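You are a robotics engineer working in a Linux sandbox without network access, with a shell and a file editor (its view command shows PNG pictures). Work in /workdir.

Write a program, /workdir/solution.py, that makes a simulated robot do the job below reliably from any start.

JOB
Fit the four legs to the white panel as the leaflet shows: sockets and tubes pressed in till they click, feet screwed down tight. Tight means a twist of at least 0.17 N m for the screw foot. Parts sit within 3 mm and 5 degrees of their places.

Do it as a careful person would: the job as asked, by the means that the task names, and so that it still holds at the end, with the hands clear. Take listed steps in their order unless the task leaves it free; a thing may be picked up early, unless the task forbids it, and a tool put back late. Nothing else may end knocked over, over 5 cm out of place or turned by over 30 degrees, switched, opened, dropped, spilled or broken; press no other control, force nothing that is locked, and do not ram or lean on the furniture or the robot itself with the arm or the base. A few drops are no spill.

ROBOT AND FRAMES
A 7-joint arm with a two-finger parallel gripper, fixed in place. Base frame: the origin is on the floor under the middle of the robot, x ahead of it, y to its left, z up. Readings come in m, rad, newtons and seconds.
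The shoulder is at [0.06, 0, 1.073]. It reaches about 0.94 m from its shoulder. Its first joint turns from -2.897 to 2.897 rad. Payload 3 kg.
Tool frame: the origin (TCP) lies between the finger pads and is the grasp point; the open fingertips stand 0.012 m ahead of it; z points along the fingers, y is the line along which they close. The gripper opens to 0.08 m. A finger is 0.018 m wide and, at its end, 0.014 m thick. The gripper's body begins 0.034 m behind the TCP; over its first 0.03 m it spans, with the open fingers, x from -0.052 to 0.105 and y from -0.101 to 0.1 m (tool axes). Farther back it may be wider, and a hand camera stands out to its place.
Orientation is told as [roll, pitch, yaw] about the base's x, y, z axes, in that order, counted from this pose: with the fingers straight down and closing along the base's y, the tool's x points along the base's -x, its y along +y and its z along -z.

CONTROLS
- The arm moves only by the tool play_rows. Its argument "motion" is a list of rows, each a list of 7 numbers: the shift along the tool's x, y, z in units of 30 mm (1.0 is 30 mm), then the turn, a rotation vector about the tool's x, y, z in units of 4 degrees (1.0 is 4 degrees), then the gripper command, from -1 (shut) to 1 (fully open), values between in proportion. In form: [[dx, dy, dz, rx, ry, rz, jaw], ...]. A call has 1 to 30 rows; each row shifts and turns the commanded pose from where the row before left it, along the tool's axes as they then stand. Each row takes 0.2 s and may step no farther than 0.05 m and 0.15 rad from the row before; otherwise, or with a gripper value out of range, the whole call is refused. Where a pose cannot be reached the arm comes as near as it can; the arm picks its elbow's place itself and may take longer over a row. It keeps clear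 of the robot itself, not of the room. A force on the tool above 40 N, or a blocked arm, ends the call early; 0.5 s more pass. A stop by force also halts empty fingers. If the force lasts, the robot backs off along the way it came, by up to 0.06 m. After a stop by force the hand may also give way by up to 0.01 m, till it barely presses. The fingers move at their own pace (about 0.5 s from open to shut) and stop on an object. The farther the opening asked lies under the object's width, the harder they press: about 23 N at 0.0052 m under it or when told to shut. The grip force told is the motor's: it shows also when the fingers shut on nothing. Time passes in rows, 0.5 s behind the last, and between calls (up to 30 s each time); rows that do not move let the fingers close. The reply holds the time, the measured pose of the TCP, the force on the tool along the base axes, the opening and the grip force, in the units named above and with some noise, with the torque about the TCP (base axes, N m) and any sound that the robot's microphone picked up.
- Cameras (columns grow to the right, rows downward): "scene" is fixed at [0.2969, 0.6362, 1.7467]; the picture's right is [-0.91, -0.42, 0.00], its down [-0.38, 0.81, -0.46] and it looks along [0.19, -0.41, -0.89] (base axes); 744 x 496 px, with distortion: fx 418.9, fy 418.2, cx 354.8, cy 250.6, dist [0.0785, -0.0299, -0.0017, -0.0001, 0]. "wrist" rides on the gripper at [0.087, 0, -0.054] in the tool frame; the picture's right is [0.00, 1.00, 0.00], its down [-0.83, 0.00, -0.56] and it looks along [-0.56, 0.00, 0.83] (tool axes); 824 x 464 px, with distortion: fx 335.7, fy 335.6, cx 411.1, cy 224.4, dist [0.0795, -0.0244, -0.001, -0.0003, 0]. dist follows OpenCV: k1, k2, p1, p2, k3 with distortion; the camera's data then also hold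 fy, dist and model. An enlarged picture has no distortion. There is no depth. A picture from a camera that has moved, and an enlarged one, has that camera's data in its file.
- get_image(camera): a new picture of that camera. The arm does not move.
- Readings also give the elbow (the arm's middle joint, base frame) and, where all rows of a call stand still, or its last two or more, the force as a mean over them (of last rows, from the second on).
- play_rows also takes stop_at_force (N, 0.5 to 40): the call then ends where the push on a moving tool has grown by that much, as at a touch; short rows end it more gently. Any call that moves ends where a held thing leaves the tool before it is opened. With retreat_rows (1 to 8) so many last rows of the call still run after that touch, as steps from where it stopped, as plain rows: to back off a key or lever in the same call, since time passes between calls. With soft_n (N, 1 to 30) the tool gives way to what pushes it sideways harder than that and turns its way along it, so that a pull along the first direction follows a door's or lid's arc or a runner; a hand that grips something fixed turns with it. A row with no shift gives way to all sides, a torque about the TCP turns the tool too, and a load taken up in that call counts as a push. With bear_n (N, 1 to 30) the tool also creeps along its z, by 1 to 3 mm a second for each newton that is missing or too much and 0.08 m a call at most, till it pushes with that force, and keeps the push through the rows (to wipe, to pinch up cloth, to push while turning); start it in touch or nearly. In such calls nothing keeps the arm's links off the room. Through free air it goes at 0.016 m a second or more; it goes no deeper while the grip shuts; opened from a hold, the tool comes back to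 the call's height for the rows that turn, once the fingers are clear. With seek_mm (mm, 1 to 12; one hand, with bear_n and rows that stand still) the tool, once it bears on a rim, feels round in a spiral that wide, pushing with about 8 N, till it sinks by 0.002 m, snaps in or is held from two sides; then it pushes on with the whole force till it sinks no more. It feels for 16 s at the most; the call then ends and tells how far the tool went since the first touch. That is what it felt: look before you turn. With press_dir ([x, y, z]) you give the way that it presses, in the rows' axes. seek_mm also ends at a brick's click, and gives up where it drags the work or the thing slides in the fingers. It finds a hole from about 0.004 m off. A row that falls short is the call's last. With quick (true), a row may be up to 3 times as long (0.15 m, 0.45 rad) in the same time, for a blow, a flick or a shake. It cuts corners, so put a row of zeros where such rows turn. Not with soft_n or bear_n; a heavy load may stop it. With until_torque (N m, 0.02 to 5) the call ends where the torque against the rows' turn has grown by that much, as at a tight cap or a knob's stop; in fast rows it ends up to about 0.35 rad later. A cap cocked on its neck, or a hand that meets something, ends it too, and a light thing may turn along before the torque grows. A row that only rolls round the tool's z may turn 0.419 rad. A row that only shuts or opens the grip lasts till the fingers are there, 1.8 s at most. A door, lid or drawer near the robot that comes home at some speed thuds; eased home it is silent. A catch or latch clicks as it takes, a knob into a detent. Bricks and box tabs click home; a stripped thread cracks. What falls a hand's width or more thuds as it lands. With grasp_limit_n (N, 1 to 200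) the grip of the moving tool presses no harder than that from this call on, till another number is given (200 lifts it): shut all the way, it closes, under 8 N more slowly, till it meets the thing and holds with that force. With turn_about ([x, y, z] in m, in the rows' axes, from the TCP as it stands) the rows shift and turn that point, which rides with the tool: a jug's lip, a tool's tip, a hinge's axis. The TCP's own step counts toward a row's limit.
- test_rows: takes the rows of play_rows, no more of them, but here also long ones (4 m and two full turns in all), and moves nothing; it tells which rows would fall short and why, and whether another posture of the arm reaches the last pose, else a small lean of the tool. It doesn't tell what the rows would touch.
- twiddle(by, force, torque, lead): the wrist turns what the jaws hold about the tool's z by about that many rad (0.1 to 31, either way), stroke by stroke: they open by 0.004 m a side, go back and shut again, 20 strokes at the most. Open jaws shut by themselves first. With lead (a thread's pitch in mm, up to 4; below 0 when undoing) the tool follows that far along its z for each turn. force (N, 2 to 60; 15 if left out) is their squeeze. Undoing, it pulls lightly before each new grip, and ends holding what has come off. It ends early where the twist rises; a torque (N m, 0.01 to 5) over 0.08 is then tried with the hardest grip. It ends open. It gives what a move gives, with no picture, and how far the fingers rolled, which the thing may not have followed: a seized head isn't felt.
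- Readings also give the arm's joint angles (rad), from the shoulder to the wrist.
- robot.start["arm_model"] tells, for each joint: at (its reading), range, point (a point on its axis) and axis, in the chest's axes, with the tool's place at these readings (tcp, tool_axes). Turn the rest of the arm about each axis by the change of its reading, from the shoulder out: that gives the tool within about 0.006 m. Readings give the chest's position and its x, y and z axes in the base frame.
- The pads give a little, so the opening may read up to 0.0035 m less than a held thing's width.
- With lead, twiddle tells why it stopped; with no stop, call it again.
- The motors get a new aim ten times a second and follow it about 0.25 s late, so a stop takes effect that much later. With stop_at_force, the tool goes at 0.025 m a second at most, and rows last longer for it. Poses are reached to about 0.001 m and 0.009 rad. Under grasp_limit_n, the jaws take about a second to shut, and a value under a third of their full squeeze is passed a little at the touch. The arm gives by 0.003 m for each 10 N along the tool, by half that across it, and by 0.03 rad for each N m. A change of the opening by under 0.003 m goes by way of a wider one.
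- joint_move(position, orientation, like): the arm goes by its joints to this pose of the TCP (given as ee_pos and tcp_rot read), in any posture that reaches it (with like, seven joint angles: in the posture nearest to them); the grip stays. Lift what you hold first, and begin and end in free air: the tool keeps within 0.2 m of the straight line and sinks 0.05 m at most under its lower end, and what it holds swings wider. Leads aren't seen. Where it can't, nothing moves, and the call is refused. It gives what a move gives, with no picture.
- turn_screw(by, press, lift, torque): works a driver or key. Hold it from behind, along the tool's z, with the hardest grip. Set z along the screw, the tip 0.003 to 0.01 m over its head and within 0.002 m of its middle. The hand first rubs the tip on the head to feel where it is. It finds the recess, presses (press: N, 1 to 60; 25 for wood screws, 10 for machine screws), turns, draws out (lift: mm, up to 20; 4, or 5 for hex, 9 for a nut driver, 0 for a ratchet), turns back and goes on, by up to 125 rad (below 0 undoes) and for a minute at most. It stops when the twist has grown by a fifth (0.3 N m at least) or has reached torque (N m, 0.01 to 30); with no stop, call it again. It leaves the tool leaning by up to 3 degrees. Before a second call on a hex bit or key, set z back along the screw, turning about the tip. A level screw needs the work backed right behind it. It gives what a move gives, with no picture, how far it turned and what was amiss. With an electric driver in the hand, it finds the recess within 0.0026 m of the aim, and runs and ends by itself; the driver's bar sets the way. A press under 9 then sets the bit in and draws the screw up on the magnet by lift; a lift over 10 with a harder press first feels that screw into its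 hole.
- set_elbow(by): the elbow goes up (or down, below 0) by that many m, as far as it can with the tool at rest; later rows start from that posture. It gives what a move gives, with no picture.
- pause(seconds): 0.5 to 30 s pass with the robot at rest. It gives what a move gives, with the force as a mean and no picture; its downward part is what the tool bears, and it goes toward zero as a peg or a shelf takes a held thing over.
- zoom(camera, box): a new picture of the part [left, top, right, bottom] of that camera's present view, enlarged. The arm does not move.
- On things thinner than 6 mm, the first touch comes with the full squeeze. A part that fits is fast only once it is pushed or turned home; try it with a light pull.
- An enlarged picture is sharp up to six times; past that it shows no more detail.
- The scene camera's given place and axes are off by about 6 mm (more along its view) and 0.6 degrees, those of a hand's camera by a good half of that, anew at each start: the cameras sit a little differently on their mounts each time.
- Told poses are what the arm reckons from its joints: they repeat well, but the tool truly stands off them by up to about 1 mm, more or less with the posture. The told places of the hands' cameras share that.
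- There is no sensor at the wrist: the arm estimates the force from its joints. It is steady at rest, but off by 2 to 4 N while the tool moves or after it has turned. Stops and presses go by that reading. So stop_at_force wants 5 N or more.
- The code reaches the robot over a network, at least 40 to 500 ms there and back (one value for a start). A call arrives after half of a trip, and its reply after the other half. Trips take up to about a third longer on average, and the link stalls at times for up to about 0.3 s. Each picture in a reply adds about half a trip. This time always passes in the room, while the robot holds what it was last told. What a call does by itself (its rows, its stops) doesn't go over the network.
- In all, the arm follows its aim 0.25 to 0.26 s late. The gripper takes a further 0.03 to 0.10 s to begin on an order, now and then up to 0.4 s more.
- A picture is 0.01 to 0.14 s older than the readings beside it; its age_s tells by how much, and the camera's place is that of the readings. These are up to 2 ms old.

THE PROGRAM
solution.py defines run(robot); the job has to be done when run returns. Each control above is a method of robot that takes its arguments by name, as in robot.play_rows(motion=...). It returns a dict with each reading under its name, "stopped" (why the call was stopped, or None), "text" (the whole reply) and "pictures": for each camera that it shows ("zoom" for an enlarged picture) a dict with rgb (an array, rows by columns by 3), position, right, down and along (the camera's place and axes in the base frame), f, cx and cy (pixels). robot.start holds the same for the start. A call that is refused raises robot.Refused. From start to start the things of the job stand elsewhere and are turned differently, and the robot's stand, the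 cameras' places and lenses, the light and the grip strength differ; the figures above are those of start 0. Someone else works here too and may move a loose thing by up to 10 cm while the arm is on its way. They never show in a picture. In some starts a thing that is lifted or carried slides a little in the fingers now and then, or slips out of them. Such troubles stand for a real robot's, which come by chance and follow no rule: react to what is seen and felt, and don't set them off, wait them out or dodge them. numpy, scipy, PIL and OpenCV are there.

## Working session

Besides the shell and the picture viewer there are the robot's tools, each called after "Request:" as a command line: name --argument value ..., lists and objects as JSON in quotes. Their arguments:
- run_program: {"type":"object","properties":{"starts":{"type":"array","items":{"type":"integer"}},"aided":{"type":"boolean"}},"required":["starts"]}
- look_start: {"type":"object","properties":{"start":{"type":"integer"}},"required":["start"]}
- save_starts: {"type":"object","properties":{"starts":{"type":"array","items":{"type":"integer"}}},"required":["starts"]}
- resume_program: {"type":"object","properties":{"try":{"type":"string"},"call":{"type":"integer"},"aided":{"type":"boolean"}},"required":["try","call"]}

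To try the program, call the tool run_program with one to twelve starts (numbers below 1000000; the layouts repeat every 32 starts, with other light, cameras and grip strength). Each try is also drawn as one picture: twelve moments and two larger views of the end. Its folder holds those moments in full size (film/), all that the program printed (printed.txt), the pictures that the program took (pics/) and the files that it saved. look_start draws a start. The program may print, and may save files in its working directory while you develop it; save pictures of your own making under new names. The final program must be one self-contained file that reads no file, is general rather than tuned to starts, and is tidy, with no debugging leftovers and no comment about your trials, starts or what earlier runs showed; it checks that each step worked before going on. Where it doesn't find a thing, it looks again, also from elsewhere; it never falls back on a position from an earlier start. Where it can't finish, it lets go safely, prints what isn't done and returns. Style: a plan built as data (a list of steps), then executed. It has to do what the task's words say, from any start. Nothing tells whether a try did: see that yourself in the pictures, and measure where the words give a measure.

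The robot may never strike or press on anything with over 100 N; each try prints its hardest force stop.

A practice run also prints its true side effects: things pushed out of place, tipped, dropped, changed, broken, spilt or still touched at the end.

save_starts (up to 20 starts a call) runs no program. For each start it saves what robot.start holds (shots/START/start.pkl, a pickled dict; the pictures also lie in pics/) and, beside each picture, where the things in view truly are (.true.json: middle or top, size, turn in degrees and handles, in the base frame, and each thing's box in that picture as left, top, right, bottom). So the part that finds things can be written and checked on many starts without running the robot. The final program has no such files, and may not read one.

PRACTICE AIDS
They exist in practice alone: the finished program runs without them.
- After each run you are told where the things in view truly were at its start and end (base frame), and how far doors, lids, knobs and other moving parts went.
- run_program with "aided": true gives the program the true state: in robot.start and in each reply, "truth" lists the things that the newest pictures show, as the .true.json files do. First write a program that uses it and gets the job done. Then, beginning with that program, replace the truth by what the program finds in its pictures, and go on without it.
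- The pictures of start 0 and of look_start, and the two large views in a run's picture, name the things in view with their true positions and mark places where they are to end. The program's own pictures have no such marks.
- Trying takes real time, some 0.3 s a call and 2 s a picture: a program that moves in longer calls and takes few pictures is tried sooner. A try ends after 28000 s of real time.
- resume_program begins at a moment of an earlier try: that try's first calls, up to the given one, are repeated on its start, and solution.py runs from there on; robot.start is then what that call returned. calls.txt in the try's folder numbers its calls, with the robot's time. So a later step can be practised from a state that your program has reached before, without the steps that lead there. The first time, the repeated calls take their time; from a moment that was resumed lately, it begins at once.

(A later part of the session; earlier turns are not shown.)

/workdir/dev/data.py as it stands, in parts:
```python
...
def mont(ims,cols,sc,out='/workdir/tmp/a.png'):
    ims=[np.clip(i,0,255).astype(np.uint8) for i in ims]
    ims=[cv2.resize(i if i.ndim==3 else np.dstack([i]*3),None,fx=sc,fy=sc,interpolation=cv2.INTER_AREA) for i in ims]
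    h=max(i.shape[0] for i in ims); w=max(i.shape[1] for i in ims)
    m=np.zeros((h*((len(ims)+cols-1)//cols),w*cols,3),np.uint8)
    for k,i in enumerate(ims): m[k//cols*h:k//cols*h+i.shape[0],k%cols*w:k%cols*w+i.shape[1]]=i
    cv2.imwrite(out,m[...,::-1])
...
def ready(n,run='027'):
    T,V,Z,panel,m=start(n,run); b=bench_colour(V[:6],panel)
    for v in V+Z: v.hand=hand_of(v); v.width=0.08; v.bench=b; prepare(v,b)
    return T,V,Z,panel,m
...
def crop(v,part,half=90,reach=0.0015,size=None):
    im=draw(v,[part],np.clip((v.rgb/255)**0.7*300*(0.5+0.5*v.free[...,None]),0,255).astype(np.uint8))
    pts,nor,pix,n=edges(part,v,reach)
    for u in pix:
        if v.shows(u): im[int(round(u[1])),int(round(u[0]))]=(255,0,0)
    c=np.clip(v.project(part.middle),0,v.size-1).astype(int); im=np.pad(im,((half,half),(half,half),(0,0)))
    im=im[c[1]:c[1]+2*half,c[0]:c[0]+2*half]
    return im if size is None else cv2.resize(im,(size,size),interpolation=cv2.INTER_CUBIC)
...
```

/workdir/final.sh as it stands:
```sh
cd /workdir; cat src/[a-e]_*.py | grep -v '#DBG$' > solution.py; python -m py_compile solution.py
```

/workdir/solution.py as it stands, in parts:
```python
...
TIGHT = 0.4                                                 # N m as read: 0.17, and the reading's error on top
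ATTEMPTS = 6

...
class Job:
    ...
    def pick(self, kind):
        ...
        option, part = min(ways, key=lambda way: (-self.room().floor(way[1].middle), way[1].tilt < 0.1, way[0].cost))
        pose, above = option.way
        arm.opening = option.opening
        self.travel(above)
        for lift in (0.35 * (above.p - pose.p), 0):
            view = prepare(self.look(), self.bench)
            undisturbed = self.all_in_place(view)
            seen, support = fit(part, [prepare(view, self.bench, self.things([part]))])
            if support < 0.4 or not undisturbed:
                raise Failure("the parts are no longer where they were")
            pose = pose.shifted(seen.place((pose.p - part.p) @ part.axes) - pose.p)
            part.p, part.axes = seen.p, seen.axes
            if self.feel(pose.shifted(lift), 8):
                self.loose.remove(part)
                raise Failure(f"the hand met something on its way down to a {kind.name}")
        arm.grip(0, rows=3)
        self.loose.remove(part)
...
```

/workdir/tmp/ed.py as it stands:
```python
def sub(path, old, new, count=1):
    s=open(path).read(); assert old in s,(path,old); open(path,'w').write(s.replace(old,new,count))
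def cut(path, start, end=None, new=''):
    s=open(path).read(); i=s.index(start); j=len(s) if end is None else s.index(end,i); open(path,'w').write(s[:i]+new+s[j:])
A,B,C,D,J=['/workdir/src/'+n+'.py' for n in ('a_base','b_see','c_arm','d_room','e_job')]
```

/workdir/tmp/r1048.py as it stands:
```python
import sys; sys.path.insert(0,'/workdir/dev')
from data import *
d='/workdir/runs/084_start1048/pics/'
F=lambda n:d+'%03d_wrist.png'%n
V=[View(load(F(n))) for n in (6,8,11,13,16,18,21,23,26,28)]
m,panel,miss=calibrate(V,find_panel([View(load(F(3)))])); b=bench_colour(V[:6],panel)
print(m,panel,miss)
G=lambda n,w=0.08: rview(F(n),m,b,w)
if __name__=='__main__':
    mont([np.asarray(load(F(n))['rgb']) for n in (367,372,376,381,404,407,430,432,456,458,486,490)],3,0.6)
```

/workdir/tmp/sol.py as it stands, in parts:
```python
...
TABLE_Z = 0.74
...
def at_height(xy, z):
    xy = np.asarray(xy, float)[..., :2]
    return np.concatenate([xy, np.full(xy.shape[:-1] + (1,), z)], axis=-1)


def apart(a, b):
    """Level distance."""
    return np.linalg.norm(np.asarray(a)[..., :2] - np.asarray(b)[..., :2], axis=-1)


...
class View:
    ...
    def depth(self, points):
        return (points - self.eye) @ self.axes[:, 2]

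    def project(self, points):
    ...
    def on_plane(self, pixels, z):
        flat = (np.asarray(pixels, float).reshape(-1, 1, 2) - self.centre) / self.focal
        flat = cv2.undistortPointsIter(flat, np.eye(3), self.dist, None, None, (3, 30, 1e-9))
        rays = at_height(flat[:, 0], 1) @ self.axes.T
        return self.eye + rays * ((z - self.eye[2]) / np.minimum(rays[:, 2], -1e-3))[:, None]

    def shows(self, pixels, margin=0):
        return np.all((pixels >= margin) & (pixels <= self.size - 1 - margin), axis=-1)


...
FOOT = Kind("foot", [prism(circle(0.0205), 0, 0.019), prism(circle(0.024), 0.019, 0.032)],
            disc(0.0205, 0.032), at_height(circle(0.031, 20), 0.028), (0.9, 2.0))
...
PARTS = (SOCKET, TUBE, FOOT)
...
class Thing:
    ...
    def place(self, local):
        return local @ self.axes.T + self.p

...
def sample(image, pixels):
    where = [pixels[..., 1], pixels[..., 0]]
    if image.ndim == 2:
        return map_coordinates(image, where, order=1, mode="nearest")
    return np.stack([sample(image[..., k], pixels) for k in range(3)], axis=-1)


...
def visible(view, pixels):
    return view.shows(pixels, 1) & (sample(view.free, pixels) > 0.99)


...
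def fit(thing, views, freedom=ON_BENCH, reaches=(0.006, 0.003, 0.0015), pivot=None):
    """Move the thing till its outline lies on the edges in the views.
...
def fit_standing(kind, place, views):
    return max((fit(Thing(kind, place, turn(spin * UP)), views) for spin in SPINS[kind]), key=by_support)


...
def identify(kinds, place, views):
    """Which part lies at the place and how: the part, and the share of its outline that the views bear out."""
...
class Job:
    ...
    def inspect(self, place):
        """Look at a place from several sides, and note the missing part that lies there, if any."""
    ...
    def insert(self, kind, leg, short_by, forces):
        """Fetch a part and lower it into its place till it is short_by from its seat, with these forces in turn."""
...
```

View /workdir/tmp/a.png

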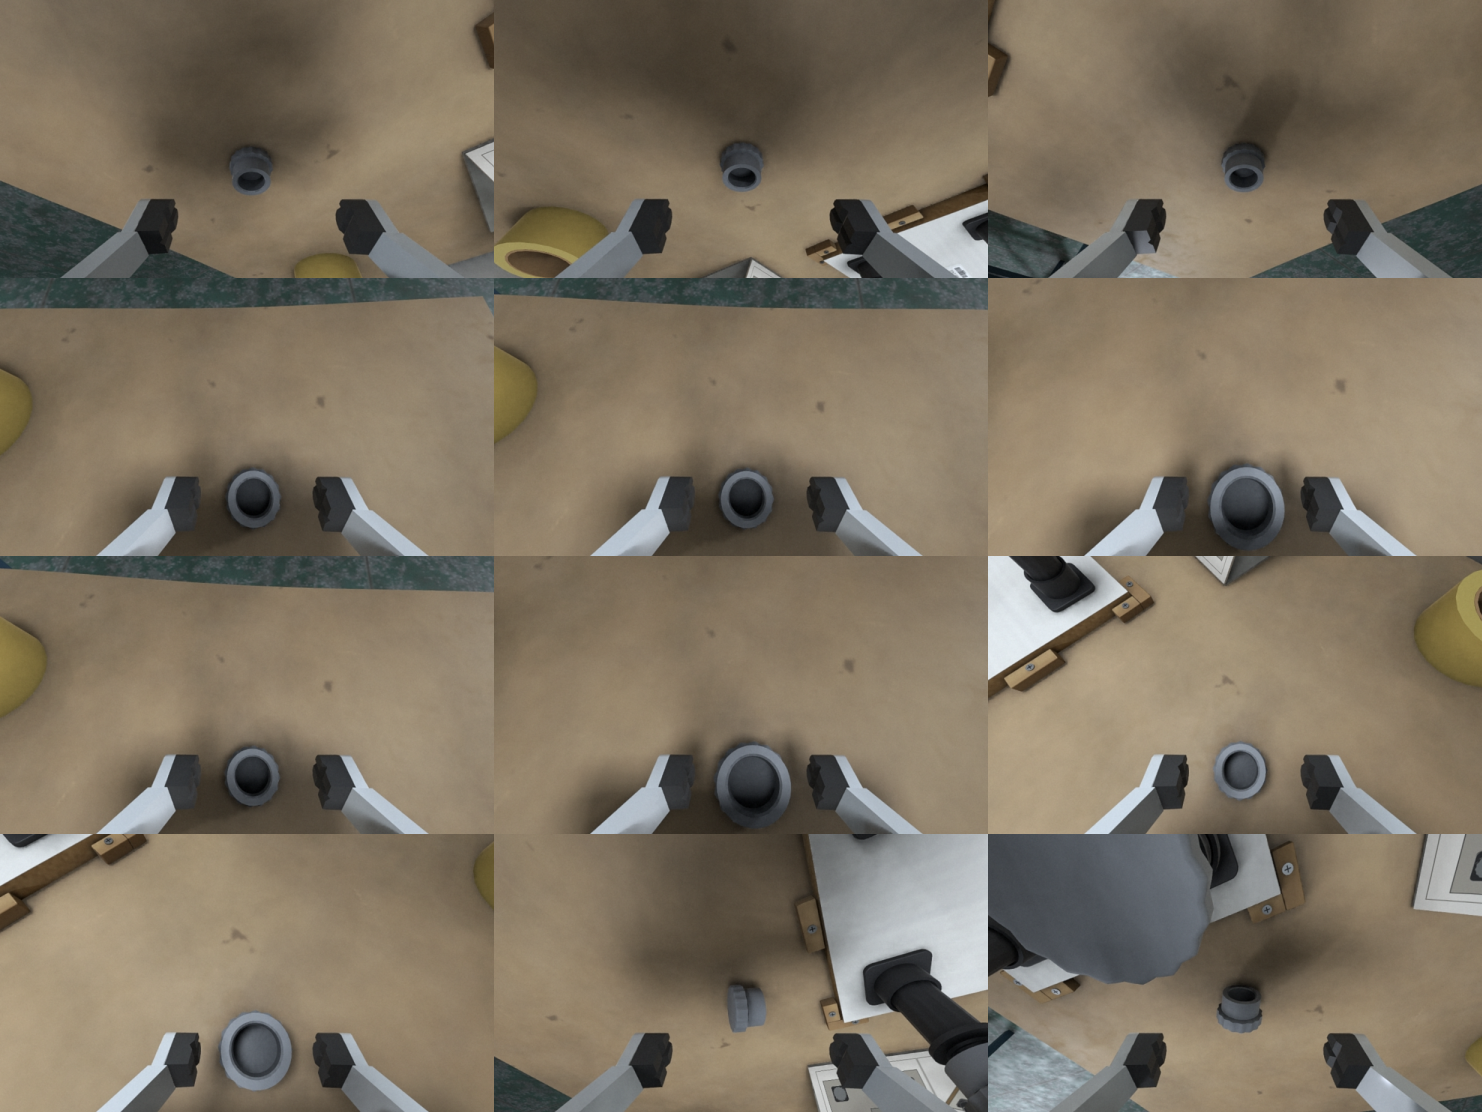

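```bash
cd /workdir && cat > tmp/r1048b.py <<'E'
from r1048 import *
V=[G(n) for n in (367,372,376)]
pl=V[0].on_plane([[417,283]],0.756)[0]; print(pl)
part,s=identify([FOOT],at_height(pl,TABLE_Z),V); print(part.p,np.degrees(part.tilt),s)
ims=[crop(v,part,70,size=280) for v in V]
for n in (381,404,407,430,432,456,458):
    v=G(n,0.064); print(n,'hand',v.hand.p,v.hand.yaw,v.hand.lean)
    seen,s=fit(part,[v]); px=v.project(part.place(FOOT.within)); px=px[visible(v,px)]
    print('   ',(seen.p-part.p)*1000,s,len(px),sample(v.plain,px).mean())
    ims.append(crop(v,seen,90,size=280))
mont(ims,5,1)
E
cd tmp && python r1048b.py
```

```text
[-0.0047 -0.0002  0.0004  0.0008 -0.0004 -0.0008] [ 0.5958  0.0004 -0.    ] 0.11446910046964831
[ 0.6762 -0.4136  0.756 ]
   identify [('foot', 180, 0.82), ('foot', 179, 0.84)]
[ 0.6784 -0.4143  0.772 ] 179.99999879258172 0.8237704918032787
381 hand [ 0.6783 -0.4137  0.8466] 1.5386043168540722 [-0.0288 -0.9399  0.    ]
    [ 2.1703 -1.4452  0.    ] 0.35802469135802467 16 1.0
404 hand [ 0.6774 -0.4141  0.8468] 1.6110189629758382 [ 0.0364 -0.9372  0.    ]
    [ 1.4929 -1.5765  0.    ] 0.45454545454545453 16 1.0
407 hand [ 0.6797 -0.4153  0.795 ] 1.6115065295493567 [ 0.0364 -0.9374  0.    ]
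    [-1.0055  0.8783  0.    ] 0.6403508771929824 16 1.0
430 hand [ 0.6778 -0.4136  0.8466] 1.6321495420189844 [ 0.0532 -0.9404  0.    ]
    [ 1.9191 -0.8507  0.    ] 0.4189189189189189 16 1.0
432 hand [ 0.6799 -0.4152  0.7949] 1.6321828819639945 [ 0.0529 -0.9402  0.    ]
    [-1.1625  0.8203  0.    ] 0.6173913043478261 16 1.0
456 hand [ 0.6748 -0.4179  0.8505] -2.3575291927292694 [0.6625 0.6605 0.    ]
    [-0.9172 -0.5087  0.    ] 0.6071428571428571 16 1.0
458 hand [ 0.6738 -0.4181  0.798 ] -2.357970734055728 [0.6627 0.6601 0.    ]
    [-0.945  -0.2022  0.    ] 0.4107142857142857 16 1.0
```

View /workdir/tmp/a.png

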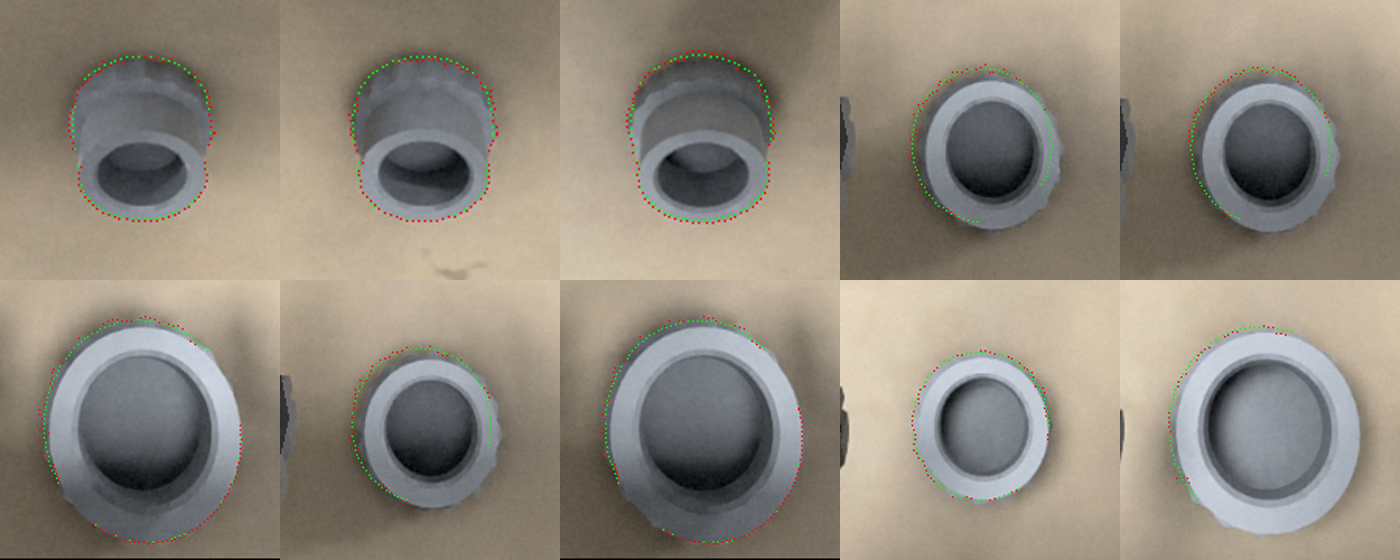

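```bash
cd /workdir && cp -r src tmp/src_final1 && cat > tmp/cmp_outline.py <<'E'
import sys; sys.path.insert(0,'/workdir/dev')
from data import *
import sol, inspect
from multiprocessing import Pool
src0=inspect.getsource(sol.outline)
def use(m): exec(src0.replace('< -1.5','< %g'%m),sol.__dict__)
def one(n):
    T,V,Z,panel,m=ready(n); out=[]
    for mg in (-1.5,0):
        use(mg); r=[]
        for t in (T if isinstance(T,list) else T.values()):
            k=[k for k in PARTS if k.name in t['name']]
            if not k: continue
            c=np.array(t['centre']); p=at_height(c,TABLE_Z)
            vs=[v for v in V if v.depth(p)>0.03 and v.shows(v.project(p))]
            if not vs: continue
            part,s=sol.fit_standing(k[0],p+[0.002,-0.002,0],vs)
            r.append((PARTS.index(k[0]),apart(part.p,p)*1000,s))
        out.append(r)
    return out
if __name__=='__main__':
    ns=[int(d.split('start')[1]) for d in glob.glob('/workdir/runs/027_start*')]
    R=Pool(4).map(one,ns)
    for j,mg in enumerate((-1.5,0)):
        a=np.array(sum([r[j] for r in R],[]))
        for k in range(3):
            x=a[a[:,0]==k]; print(mg,PARTS[k].name,len(x),'err mean %.3f max %.3f'%(x[:,1].mean(),x[:,1].max()),'support mean %.3f min %.3f'%(x[:,2].mean(),x[:,2].min()))
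    from r1048 import G
    for mg in (-1.5,0):
        use(mg)
        V=[G(n) for n in (367,372,376)]
        part,s=sol.identify([FOOT],np.array([0.6762,-0.4136,TABLE_Z]),V)
        for n in (381,404,407,430,432,456,458):
            seen,s=sol.fit(part,[G(n,0.064)]); print(mg,n,(seen.p-part.p)*1000,round(s,2))
E
cd tmp && OMP_NUM_THREADS=1 python cmp_outline.py
```

```text
-1.5 socket 48 err mean 1.032 max 2.777 support mean 0.810 min 0.655
-1.5 tube 48 err mean 0.891 max 1.879 support mean 0.940 min 0.642
-1.5 foot 48 err mean 1.012 max 2.814 support mean 0.880 min 0.622
0 socket 48 err mean 1.026 max 2.764 support mean 0.795 min 0.605
0 tube 48 err mean 0.883 max 1.908 support mean 0.941 min 0.669
0 foot 48 err mean 1.021 max 2.800 support mean 0.855 min 0.604
[-0.0047 -0.0002  0.0004  0.0008 -0.0004 -0.0008] [ 0.5958  0.0004 -0.    ] 0.11446910046964831
   identify [('foot', 180, 0.82), ('foot', 179, 0.86)]
-1.5 381 [ 2.1673 -1.4142  0.    ] 0.37
-1.5 404 [ 1.6718 -1.4623  0.    ] 0.47
-1.5 407 [-0.9062  0.9702  0.    ] 0.63
-1.5 430 [ 1.5551 -1.4789  0.    ] 0.37
-1.5 432 [-1.0684  0.9033  0.    ] 0.6
-1.5 456 [-0.7441 -0.3692  0.    ] 0.52
-1.5 458 [-0.956  -0.2792  0.    ] 0.38
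   identify [('foot', 180, 0.83), ('foot', 179, 0.86)]
0 381 [ 3.7306 -1.7331  0.    ] 0.41
0 404 [ 2.5687 -0.4897  0.    ] 0.35
0 407 [-0.8939  1.0136  0.    ] 0.68
0 430 [-0.6587  0.5822  0.    ] 0.53
0 432 [-1.0705  0.9384  0.    ] 0.68
0 456 [-0.8869 -0.3726  0.    ] 0.61
0 458 [-0.9327 -1.1695  0.    ] 0.65
```

```bash
cd /workdir && python - <<'E'
import glob,re,numpy as np
# close-up supports in pick, by kind and whether lying over, from the debug runs
rows=[]
for f in sorted(glob.glob('runs/0[78]*_start*/printed.txt')):
    kind=None
    for l in open(f):
        m=re.match(r'[\d.]+ pick (\w+) .* tilt ([\d.e-]+)',l)
        if m: kind,tilt,k=m.group(1),float(m.group(2)),0
        m=re.match(r'[\d.]+ +seen \[(.*)\] ([\d.]+)',l)
        if m and kind:
            d=np.linalg.norm([float(x) for x in m.group(1).split()]); rows.append((kind,tilt>0.1,k,float(m.group(2)),d,f.split('/')[1],tilt)); k+=1
for kind in ('socket','tube','foot'):
    for ly in (False,True):
        for k in (0,1):
            s=np.array([r[3] for r in rows if r[:3]==(kind,ly,k)])
            if len(s): print(kind,ly,k,len(s),np.sort(s)[:8].round(2),np.median(s).round(2))
print([ (r[0],r[2],round(r[3],2),round(r[4],1),r[5],round(r[6],2)) for r in rows if r[3]<0.45])
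E
```

```text
socket False 0 255 [0.   0.   0.   0.08 0.27 0.63 0.66 0.72] 0.89
socket False 1 249 [0.   0.   0.   0.   0.   0.01 0.04 0.09] 0.95
socket True 0 12 [0.59 0.69 0.7  0.75 0.8  0.81 0.82 0.83] 0.81
socket True 1 12 [0.49 0.61 0.64 0.73 0.74 0.75 0.75 0.77] 0.75
tube False 0 210 [0.58 0.61 0.62 0.64 0.65 0.66 0.66 0.67] 0.93
tube False 1 210 [0.39 0.39 0.48 0.51 0.54 0.55 0.56 0.56] 0.84
tube True 0 20 [0.7  0.71 0.73 0.76 0.77 0.79 0.8  0.82] 0.87
tube True 1 15 [0.66 0.7  0.71 0.76 0.78 0.82 0.83 0.84] 0.84
foot False 0 175 [0.51 0.58 0.64 0.7  0.73 0.75 0.77 0.78] 0.92
foot False 1 175 [0.54 0.57 0.58 0.61 0.64 0.7  0.7  0.72] 0.84
foot True 0 15 [0.47 0.49 0.53 0.54 0.57 0.64 0.66 0.68] 0.68
foot True 1 15 [0.43 0.47 0.58 0.62 0.68 0.72 0.73 0.74] 0.74
[('tube', 1, 0.39, np.float64(0.7), '076_start37', 0.0), ('tube', 1, 0.39, np.float64(1.4), '076_start37', 0.0), ('socket', 1, 0.01, np.float64(3.3), '076_start41', 0.0), ('socket', 1, 0.0, np.float64(0.0), '076_start45', 0.0), ('socket', 1, 0.04, np.float64(1.8), '076_start59', 0.0), ('socket', 0, 0.0, np.float64(0.0), '076_start63', 0.0), ('socket', 1, 0.0, np.float64(0.0), '079_start36', 0.0), ('socket', 0, 0.0, np.float64(0.0), '079_start38', 0.0), ('socket', 1, 0.0, np.float64(0.0), '079_start55', 0.0), ('socket', 0, 0.08, np.float64(12.6), '080_start34', 0.0), ('foot', 1, 0.43, np.float64(1.9), '080_start39', 1.56), ('socket', 0, 0.0, np.float64(0.0), '081_start77', 0.0), ('socket', 0, 0.27, np.float64(5.4), '081_start78', 0.0), ('socket', 1, 0.0, np.float64(0.0), '081_start79', 0.0), ('socket', 1, 0.09, np.float64(28.0), '081_start81', 0.0), ('socket', 1, 0.14, np.float64(2.6), '081_start82', 0.0), ('socket', 1, 0.0, np.float64(0.0), '082_start98', 0.0)]
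```

```bash
cd /workdir && ls runs | tr '\n' ' ' | cut -c1-200; echo; for s in 082_start90 082_start95; do echo $s; grep -E "==|take|stroke|tighten|corner|press " runs/$s/printed.txt | sed -n '/screw down foot 3/,$p' | sed -E 's/np.float64//g' | cut -c1-210 | head -48; done; cat src/x_screw.py
```

```text
003_start1 004_start1 005_start1 006_start1 007_start1 008_start1 009_start1 010_start1 011_start1 012_start1 013_start1 014_start1 015_start1 016_start1 017_start1 018_start1 019_start1 020_start1 02

082_start90
541.4 == screw down foot 3
553.2   take [ -0.3 0.1 113. ] [ 0.2 -1.3 1.7] 0.0486 [-0.1 0.1 0. 2.5 -0. 0.5 -3. ]
561.3   stroke 4.6 [ 0.5 -0.2 110.6] [-6.7 2.9 -0.3] -0.35 7
573.6   take [ 0.2 0.1 110.7] [ 0.3 -2.2 -0.3] 0.0486 [-0.2 0.1 0.1 2.5 -0. 0.5 -3. ]
581.7   stroke 9.2 [ 0.3 0.1 108.4] [-6.6 3.7 -2.7] -0.34 7
593.9   take [ -0.2 0.3 108.7] [-0.6 -2.1 0.6] 0.0484 [-0.2 0.1 0.1 2.5 -0. 0.5 -3. ]
602.0   stroke 13.8 [ 0.2 0.2 106.3] [-5.9 3.5 0.2] -0.35 7
614.3   take [ 0.1 0.1 106. ] [ 0.3 -2.3 0.5] 0.0484 [-0.1 0.1 0.1 2.5 -0. 0.5 -3. ]
622.3   stroke 18.4 [ 0.4 -0.3 104. ] [-6. 5. -3.3] -0.47 7
634.3   take [ -0.5 0.1 104.3] [ 0.1 -1.9 0.6] 0.0484 [-0.2 0.1 0.1 2.6 -0. 0.5 -3. ]
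654.8   tighten 19.42 [0.0, -0.02, 0.01, 0.05, 0.02, 0.02, 0.12, 0.13, 0.21, 0.16, 0.23, 0.33, 0.32, 0.11, 0.31, 0.1, 0.56, 0.53] -0.11 7
673.2   press 5 [ 0.487 0.271 -0.9 ] [-1.8 -0.8 9.2] 0
675.0 corner [(1.74), (2.26), (2.41)]
691.4   press 1 [-0.766 0.063 0.025] [ 0.61 -0.21 0.86] 1
694.9 == screw down foot 2
704.9   take [ -0.4 0. 113.1] [ 0.27 -0.32 -0.41] 0.0486 [-0.1 0.5 0. 2. -0. 0.7 -3. ]
712.9   stroke 4.6 [ 0.2 -0.3 110.6] [-5.7 4.4 -4.8] -0.14 7
725.2   take [ -0.3 -0.2 110.6] [ 0.7 -0.4 -1.3] 0.0473 [-0.1 0.5 0. 2. -0. 0.7 -3. ]
733.3   stroke 9.2 [ 0.1 -0.5 108.4] [-5.6 4.4 -2.5] -0.26 7
745.3   take [ 0. 0.1 108.5] [-0.33 -1.06 -0.88] 0.0482 [-0.1 0.5 0.1 2. -0. 0.7 -3. ]
753.3   stroke 13.8 [ 0.2 -0.3 106.3] [-4.6 5. -1.6] -0.22 7
765.6   take [ 0. 0.2 106.2] [ 0.34 -0.46 0.21] 0.0488 [-0.1 0.5 0.1 2. -0. 0.7 -3. ]
773.5   stroke 18.4 [ 0. -0.3 104. ] [-5.4 4. -2.6] -0.27 7
785.8   take [ 0. 0.1 104.4] [0.57 0.49 0.07] 0.0482 [-0.1 0.5 0. 2. -0. 0.7 -3. ]
802.1   tighten 19.18 [0.0, 0.32, 0.11, 0.1, 0.17, 0.29, 0.41, 0.47, 0.31, 0.47, 0.63, 0.2, 0.26, 0.63] 0.16 7
820.7   press 5 [ 0.207 0.237 -0.7 ] [-1.7 0.1 8.7] 0
822.2 corner [(1.73), (1.75), (1.87)]
840.0   press 1 [ 0.192 0.419 -0.275] [-0.4 0.8 -0.45] 1
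843.4 == screw down foot 1
856.8   take [ -0.1 -0.1 112.6] [ 0.2 -0.52 -0.35] 0.0482 [ 0.3 0.6 0. 1.8 -0. 0.8 -3. ]
864.9   stroke 4.6 [ 0.2 0. 110.8] [-5.4 2.3 -0.3] -0.18 7
877.2   take [ -0.1 0.3 110.8] [-0.34 -0.44 0.25] 0.0475 [ 0.3 0.6 0. 1.8 -0. 0.8 -3. ]
885.2   stroke 9.2 [ 0. -0.5 108.5] [-5.9 2.8 -0.7] -0.21 7
897.5   take [ 0.3 0.1 108.7] [-1.5 -0.7 0.3] 0.0484 [ 0.3 0.6 0.1 1.8 -0. 0.8 -3. ]
905.6   stroke 13.8 [ 0.4 0. 106.5] [-5.2 3.2 -0.8] -0.22 7
917.7   take [ -0.1 0.1 106.5] [ 0.67 -0.69 0.05] 0.0486 [ 0.3 0.6 0. 1.8 -0. 0.8 -3. ]
925.8   stroke 18.4 [ 0.4 -0.2 104. ] [-6.5 4.8 -0.6] -0.39 7
938.1   take [ 0. -0.1 104.3] [ 0. -1.8 -0. ] 0.0482 [ 0.3 0.6 0.1 1.8 -0. 0.8 -3. ]
953.6   tighten 19.12 [0.0, 0.13, 0.2, 0.09, 0.16, 0.21, 0.33, 0.15, 0.1, 0.32, 0.4, 0.4, 0.64] 0.08 7
974.9   press 7 [ 0.433 0.438 -0.9 ] [-3.4 -0.9 10.1] 0
976.6 corner [(1.75), (1.8), (2.15)]
992.5   press 1 [-0.82 0.229 0.125] [-0.18 0.55 0.96] 1
995.9 == screw down foot 4
1007.0   take [ -0.1 -0.4 113.2] [-1.06 -0.21 0.74] 0.0486 [ 0.4 0.2 0. 2.4 -0. 0.5 -3. ]
1015.0   stroke 4.6 [ 0.3 0. 110.8] [-5.8 2.1 0.5] -0.1 7
1027.6   take [ -0.1 0. 110.8] [-1.6 0.1 -1.5] 0.0484 [ 0.4 0.2 0.1 2.4 -0. 0.5 -3. ]
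1035.7   stroke 9.2 [ -0.3 0. 108.6] [-6.4 5.2 -1.8] -0.16 7
1047.7   take [ 0.1 0.3 108.3] [-0.69 -0.58 -1.08] 0.0484 [ 0.4 0.2 0.1 2.4 -0. 0.5 -3. ]
082_start95
570.1 == screw down foot 3
583.2   take [ 0. -0. 112.8] [-0.6 0.7 2.4] 0.0471 [-0. -0. -0. 2.7 -0. 0.4 -3. ]
591.6   stroke 4.6 [ 0.4 -0. 110.5] [3.2 5.4 1.9] 0.32 8
604.2   take [ 0.6 -0. 110.7] [-0.4 1.3 1. ] 0.0483 [-0. -0. -0. 2.7 0. 0.4 -3. ]
612.4   stroke 9.2 [ 0. 0.2 108.5] [4.8 4.9 1.7] 0.43 8
625.1   take [ -0.2 -0. 108.3] [1.8 0.6 0.2] 0.0488 [-0.1 0. -0. 2.7 0. 0.4 -3. ]
633.3   stroke 13.8 [ 0.1 0.6 106. ] [ 3.8 4.6 -0.3] 0.4 7
646.0   take [ 0.1 0.4 106.2] [0.4 1.6 1.7] 0.0488 [-0.1 0. 0. 2.7 0. 0.4 -3. ]
654.2   stroke 18.4 [ 0.5 0.1 103.9] [1.6 5.1 1.7] 0.37 7
666.6   take [ 0.4 0.1 104.3] [ 0.5 -0.5 1.5] 0.0476 [-0.1 0. 0. 2.7 0. 0.4 -3. ]
683.8   tighten 19.12 [0.0, 0.16, 0.28, 0.26, 0.26, 0.3, 0.33, 0.36, 0.4, 0.36, 0.59, 0.71, 0.59] 0.13 7
702.5   press 4 [ 0.319 -0.037 -0.7 ] [-4.2 1. 9.4] 0
704.1 corner [(1.79), (2.35)]
721.1   press 1 [-0.221 -0.247 -0.075] [-0.1 1.2 1.9] 1
724.7 == screw down foot 2
735.1   take [ 0.1 0.3 112.9] [-0.2 -1.6 0.5] 0.0488 [-0. 0.4 -0. 2.2 -0. 0.6 -3. ]
743.5   stroke 4.6 [ 0.2 0.2 110.5] [0.6 3.5 2.8] 0.16 7
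756.2   take [ -0.1 0.4 110.9] [-0.86 -0.47 0.34] 0.0483 [-0.1 0.4 0. 2.2 -0. 0.6 -3. ]
764.6   stroke 9.2 [ 0.2 -0.1 108.6] [1.1 4.6 2. ] 0.32 7
777.4   take [ 0. -0.2 108.6] [-0.44 0.62 0.35] 0.0471 [-0.1 0.4 0. 2.2 -0. 0.6 -3. ]
785.6   stroke 13.8 [ 0.2 0. 106.6] [2.8 3.4 2.3] 0.22 7
798.3   take [ 0.4 -0.3 106.4] [0.7 0.9 1.6] 0.0483 [-0.1 0.4 0. 2.2 -0. 0.6 -3. ]
806.5   stroke 18.4 [ 0.3 0. 103.9] [0.6 4.1 2.4] 0.22 7
818.8   take [ 0. -0.2 104.3] [-0.47 1.02 -0.14] 0.0483 [-0.1 0.4 0. 2.2 -0. 0.6 -3. ]
839.4   tighten 19.3 [0.0, 0.05, 0.02, 0.14, 0.26, 0.32, 0.34, 0.36, 0.36, 0.48, 0.44, 0.43, 0.33, 0.26, 0.4, 0.66] -0.01 7
860.6   press 6 [ 0.445 0.007 -0.6 ] [-2.9 1.3 9.8] 0
862.4 corner [(1.7), (1.92), (2.08)]
882.2   press 3 [-0.194 0.397 -0.275] [0.5 1.2 5.5] 1
885.9 == screw down foot 1
897.4   take [ 0.2 -0.1 113.2] [-1.3 0.1 0.2] 0.0488 [ 0.3 0.5 0. 2. -0. 0.7 -3. ]
905.8   stroke 4.6 [ 0.5 -0.1 110.7] [2.6 4.9 0.1] 0.29 7
918.4   take [ 0.5 -0. 110.7] [-1.6 0.7 0. ] 0.0485 [ 0.3 0.5 0.1 2. -0. 0.7 -3. ]
926.8   stroke 9.2 [ 0.4 -0. 108.4] [1. 3.9 0.7] 0.39 7
940.3   take [ -0.1 0.1 108.8] [-2.1 0. -0.9] 0.0471 [ 0.3 0.5 0.1 2. -0. 0.7 -3. ]
948.8   stroke 13.8 [ 0. -0.2 107.1] [0. 1.7 0.8] 0.39 7
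961.7   take [ 0.1 0.1 106.7] [ 0.2 -1. -1.15] 0.0483 [ 0.3 0.5 0.1 2. -0.1 0.7 -3. ]
970.0   stroke 18.4 [ 0.4 0.4 104.1] [0. 2.6 2.4] 0.32 7
982.4   take [ -0.2 0.1 104.1] [-0.96 -0.69 -0.13] 0.0485 [ 0.3 0.5 0.1 2. -0. 0.7 -3. ]
1001.7   tighten 19.24 [0.0, 0.17, 0.23, 0.28, 0.24, 0.31, 0.34, 0.4, 0.4, 0.41, 0.43, 0.39, 0.27, 0.33, 0.48] 0.24 7
1006.4   take [ -0.2 0.1 103.9] [ 1.15 0.25 -1.16] 0.0485 [ 0.3 0.5 0.1 2. -0.1 0.7 -3. ]
1010.5   tighten 19.36 [0.0, 0.55, 0.38] 0.01 7
1031.7   press 6 [ 0.31 -0.118 -0.8 ] [-2.9 -1.8 9.3] 0
1033.5 corner [(1.7), (1.76), (2.37)]
1051.1   press 1 [-0.229 -0.328 -0.075] [ 0.4 -0.8 1.5] 1
1054.7 == screw down foot 4
1066.3   take [ -0.1 0.2 113.2] [-1.5 -0.3 1.2] 0.0478 [ 0.3 0.1 0.2 2.5 -0.1 0.5 -3. ]
1074.8   stroke 4.6 [ 0.6 0.2 110.9] [0.9 3.1 0.6] 0.13 7
1087.2   take [ 0.4 0.4 110.7] [-1.2 0.1 -0.6] 0.0485 [ 0.2 0.1 0.3 2.5 -0.1 0.5 -2.9]
def setup(robot, xy=(0.67639, 0.17726)):
    job = Job(robot); DEBUG['job'] = job
    job.panel = np.array([0.596, 0.05, 0.0005]); job.leaflet = Thing(LEAFLET, np.array([0.863, 0.114, 0.74]), turn(0.035 * UP))
    job.legs = [Leg(p) for p in panel_points(job.panel, LEG_PLACES)]
    leg = job.legs[0]; leg.p = at_height(xy, PANEL_Z)
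    for l in job.legs:
        for k in (SOCKET, TUBE) + ((FOOT,) if l is leg else ()): l.parts[k] = Thing(k, l.p + SEAT_HEIGHT[k] * UP)
    return job, job.arm, leg
def truth(job, leg):
    r = job.robot.zoom(camera='wrist', box=[300, 150, 520, 400])
    return [(t['name'][-4:], t['yaw'], t['foot_top_z'][1]) for t in r['truth'] if apart(t['centre'], leg.p) < 0.03]
def on_head(leg, yaw, turned, extra=0):
    return Pose(leg.p + (0.104 + extra + max(0.0, PITCH * (3 - turned / (2 * np.pi)))) * UP, yaw)
def centre(job, leg, z, yaws):
    job.mount = np.array([-0.0004, 0.0017, -0.0047, -0.0033, -0.0018, 0.0014]); job.bench = np.array([107., 96, 81])
    LEG = Kind('leg', [s + h * UP for k, h in ((SOCKET, -0.01), (TUBE, 0.005), (FOOT, z - 0.032 - PANEL_Z)) for s in k.solids[:3 if k is TUBE else 2]], FOOT.within + 0.08 * UP, None, None)
    out = []
    for yaw in yaws:
        job.go(Pose(at_height(leg.p, z + 0.03), yaw), rest=3)
        v = job.look()
        for part in job.fitted():
            if part.kind is not FOOT:
                for c in part.kind.solids[:2]:
                    if part.kind is SOCKET: cv2.fillConvexPoly(v.free, cv2.convexHull(v.project(part.place(c)).astype(np.int32)), 0)
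        t, s = fit(Thing(FOOT, at_height(leg.p, z - 0.032)), [v], np.diag([.002, .002, .0001, 0, 0, 0])[:3], (0.003, 0.0015, 0.001))
        log('centre', yaw, (t.p - leg.p)[:2] * 1000, s); out.append(t.p)
    return np.mean(out, axis=0)
def land(job, goal, tol=0.00015):
    arm = job.arm; bias = np.zeros(3)
    for k in range(6):
        g = goal.shifted(bias)
        job.go(replace(g, yaw=g.yaw + 0.1), g, spin=0.05, rest=2)
        e = at_height(arm.p - goal.p, 0); log('  land', e[:2] * 1000, arm.reply['tcp_rot'])
        if np.linalg.norm(e) < tol: break
        bias -= 0.7 * e
def loaded(arm, pose, D):
    e = np.array(arm.reply['elbow']); out = heading(bearing(pose.p))
    lev = [((pose.p - j) @ out, j[2] - pose.p[2], k) for j, k in ((SHOULDER, 4500), (e, 3500))] + [(0.088, 0.21, 2000)]
    zz = 0.0003 + sum(r * r / k for r, h, k in lev); xz = sum(r * h / k for r, h, k in lev); tz = sum(r / k for r, h, k in lev)
    return Pose(pose.p - D * (zz * UP + xz * out), pose.yaw, pose.lean - D * tz * out)
def swing(arm, goal):
    p, angles = as_told(goal)
    like = np.array(arm.reply['joint angles']); like[6] -= goal.yaw - arm.aim.yaw
    stopped = arm.note(arm.robot.joint_move(position=p.tolist(), orientation=angles.tolist(), like=like.tolist()))
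    arm.aim = arm.measured() if stopped else goal
    return ((np.array(arm.reply['joint angles']) - like) * 1000)[[0, 2]], stopped
def jm(arm, P, like):
    p, a = as_told(P); arm.note(arm.robot.joint_move(position=p.tolist(), orientation=a.tolist(), like=[float(v) for v in like])); arm.aim = P
def left(q2, q7): return [1.33, q2, -0.45 - 0.72 * q2, 1.76, 0.2 + 0.87 * q2, 0.3 + 0.8 * q2, q7]
def zoom_on(job, p, radius):
    v = job.look(); px = v.project(p + at_height(circle(radius), 0))
    box = np.r_[px.min(axis=0), px.max(axis=0)].round().astype(int).tolist()
    r = job.robot.zoom(camera='wrist', box=box)
    return v.picture, r['pictures']['zoom'], box
def rim(job, c):
    job.mount = np.array([-0.0004, 0.0017, -0.0047, -0.0033, -0.0018, 0.0014])
    r = job.robot.zoom(camera='wrist', box=[280, 305, 545, 455]); v = View(r['pictures']['zoom'], job.mount); yaw = job.arm.aim.yaw
    th = yaw + np.radians(np.arange(-95, 95.1, 0.5)); rad = np.arange(0.021, 0.029, 0.00005)
    pts = c + rad[None, :, None] * np.stack([np.cos(th), np.sin(th), 0 * th], 1)[:, None]
    im = sample(cv2.GaussianBlur(v.rgb, (0, 0), 1), v.project(pts))
    g = np.linalg.norm(im[:, 4:] - im[:, :-4], axis=2); e = rad[2:-2][g.argmax(1)]
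    A = np.stack([np.ones_like(th), np.cos(th - yaw), np.sin(th - yaw), np.cos(16 * th), np.sin(16 * th)], 1)
    s = least_squares(lambda x: A @ x - e * 1e3, [24, 0, 0, 0, 0], loss='cauchy', f_scale=0.15)
    return yaw, s.x[1], s.x[2], [(t['yaw'], t['foot_top_z'][1]) for t in r['truth'] if apart(t['centre'], c) < 0.03 and t['name'][-4:] == 'foot']
def rim_centre(job, pose, top, yaws):
    R = []
    for y in yaws:
        swing(job.arm, replace(pose, yaw=y)); R.append(rim(job, at_height(pose.p, top)))
    y, a, l = np.array([r[:3] for r in R]).T
    e1 = np.linalg.lstsq(np.c_[-np.sin(y), np.cos(y), y * 0 + 1], l, rcond=None)[0]; e2 = np.linalg.lstsq(np.c_[np.cos(y), np.sin(y), y * 0 + 1], a, rcond=None)[0]
    log('  rim', pose.p[:2], e1.round(2).tolist(), e2.round(2).tolist(), R[-1][3])
    return at_height(pose.p[:2] + e1[:2] / 1000, PANEL_Z)
def stroke(arm, goal, n, squeeze=4, **kw):
    a = arm.aim; poses = [a] * 5 + [a.toward(goal, (k + 1) / n) for k in range(n)] + [goal] * 4
    rows = arm.rows_through(poses)
    for row in rows[:n + 6]: row[6] = -1
    stopped = arm.note(arm.robot.play_rows(motion=rows, grasp_limit_n=squeeze, **kw))
    arm.aim = arm.measured() if stopped else goal
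    return stopped
def chain(model, q):
    axes, shift, points = np.eye(3), SHOULDER * UP, []
    for point, axis, angle in zip(np.array(model["point"]), np.array(model["axis"]), q - model["at"]):
        points.append(axes @ point + shift)
        axes = axes @ turn(angle * axis)
        shift = points[-1] - axes @ point
    return axes @ model["tcp"] + shift, axes @ np.transpose(model["tool_axes"]), points[3]
def posture(arm, pose, z):
    def misses(q):
        p, axes, elbow = chain(arm.model, q)
        return np.r_[p - pose.p, (axes - pose.axes).ravel(), elbow[2] - z]
    b = bearing(pose.p)
    return least_squares(misses, [b + 1.1, 1.3, -1.4, 1.8, 1.3, 1.3, b - 0.6 - pose.yaw]).x
```

```bash
cd /workdir && ls; ls tmp | head -100; ls *.md NOTES* 2>/dev/null
```

```text
__pycache__
build.sh
dev
final.sh
pics
runs
shots
solution.py
src
start0
tmp
R.npy
R0.npy
R1.npy
a.png
b.png
cal.py
cal1.npy
cmp_outline.py
e.py
e_left.py
ed.py
far.py
final_1.py
hand.py
ins.py
last.sh
lying.txt
m0.png
m1.png
mont.py
nom.txt
plan.py
plan_after.txt
plan_before.txt
r1048.py
r1048b.py
scr.py
show.sh
sol.py
src_final1
src_v1
src_v2
src_v3
src_v4
stat.py
stat2.py
sum.sh
t1.py
t10.py
t11.py
t12.py
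t13.py
t14.py
t15.py
t16.py
t2.py
t20.py
t21.py
t3.py
t4.py
t5.py
t6.py
t7.py
t8.py
t9.py
```

```bash
cd /workdir && grep -l twiddle runs/*/calls.txt | tr '\n' ' '; echo; for f in $(grep -l twiddle runs/*/calls.txt | tail -8); do d=$(dirname $f); echo "== $d"; grep -n twiddle $d/solution.py | cut -c1-200; grep -i -E "pop" $d/printed.txt | cut -c1-260 | head -4; done
```

```text
runs/012_start1/calls.txt runs/032_start1/calls.txt runs/046_start1/calls.txt runs/047_start1/calls.txt runs/048_start1/calls.txt 
== runs/012_start1
79:    a.do('twiddle',by=12,force=3,lead=3); truth()
twid  t: 77.9 | p: [0.5156 -0.0781 0.8734] | r: [0.003 -0.004 -0.543] | F: [1.0 0.3 -2.5] | moment: [0.08 0.3 -0.08] | width: 0.0484 | g: 2.7 | heard: pop | fingers rolled: 0.541 | strokes: 1 | stopped: it has come off its thread and is still held
== runs/032_start1
1072:        r = robot.twiddle(by=2.5, force=4, lead=3); arm.note(r); print(r['text'][-420:].replace('\n', ' | ')); log((arm.p - leg.p) * 1000, r['tcp_rot'], truth(job, leg))
8707] | tcp_rot: [0.004, 0.0, 0.537] | wrist_force: [-0.8, -3.8, 2.4] | moment: [0.19, -0.47, 0.02] | width: 0.0488 | grip_force: 2.4 | joint angles: [0.045, 0.548, 0.253, 1.857, -0.185, 0.759, -0.14] | elbow: [0.2919, 0.031, 1.3008] | chest position: [0.0, -0
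== runs/046_start1
1082:        r = robot.twiddle(by=by, force=5, lead=3); arm.note(r); rep(by, r.get('fingers rolled'), r.get('strokes'), r['stopped'])
457.2 4 0.524 1 it has come off its thread and is still held [-0.2 -0.8 -2.1] [-0.9 3.3 -2.1] [-0.007, 0.005, -1.894] [0.609, 0.569, -0.356, 1.854, 0.286, 0.771, 1.991] 0.0488 ['pop']
== runs/047_start1
1080:            try: r = robot.twiddle(by=by, force=5, lead=3 * np.sign(by))
== runs/048_start1
1080:            try: r = robot.twiddle(by=by, force=5, lead=0.5 * np.sign(by))
```

```bash
cd /workdir && python - <<'E'
exec(open('tmp/ed.py').read())
sub(J,"ATTEMPTS = 6","ATTEMPTS = 10")
sub(J,"if support < 0.4 or not undisturbed:","if support < 0.3 or not undisturbed:")
E
bash final.sh && diff solution.py tmp/final_1.py; cp solution.py tmp/final_2.py; grep -n -E "DBG|DEBUG|log\(|open\(|pickle|truth" solution.py
```

```text
802c802
< ATTEMPTS = 10
---
> ATTEMPTS = 6
1064c1064
<             if support < 0.3 or not undisturbed:
---
>             if support < 0.4 or not undisturbed:
308:    return np.log((rgb[..., 0] + 4) / (rgb[..., 2] + 4))
403:    red = np.log(colour[..., 0] ** (1 / 2.2) + 6)
```

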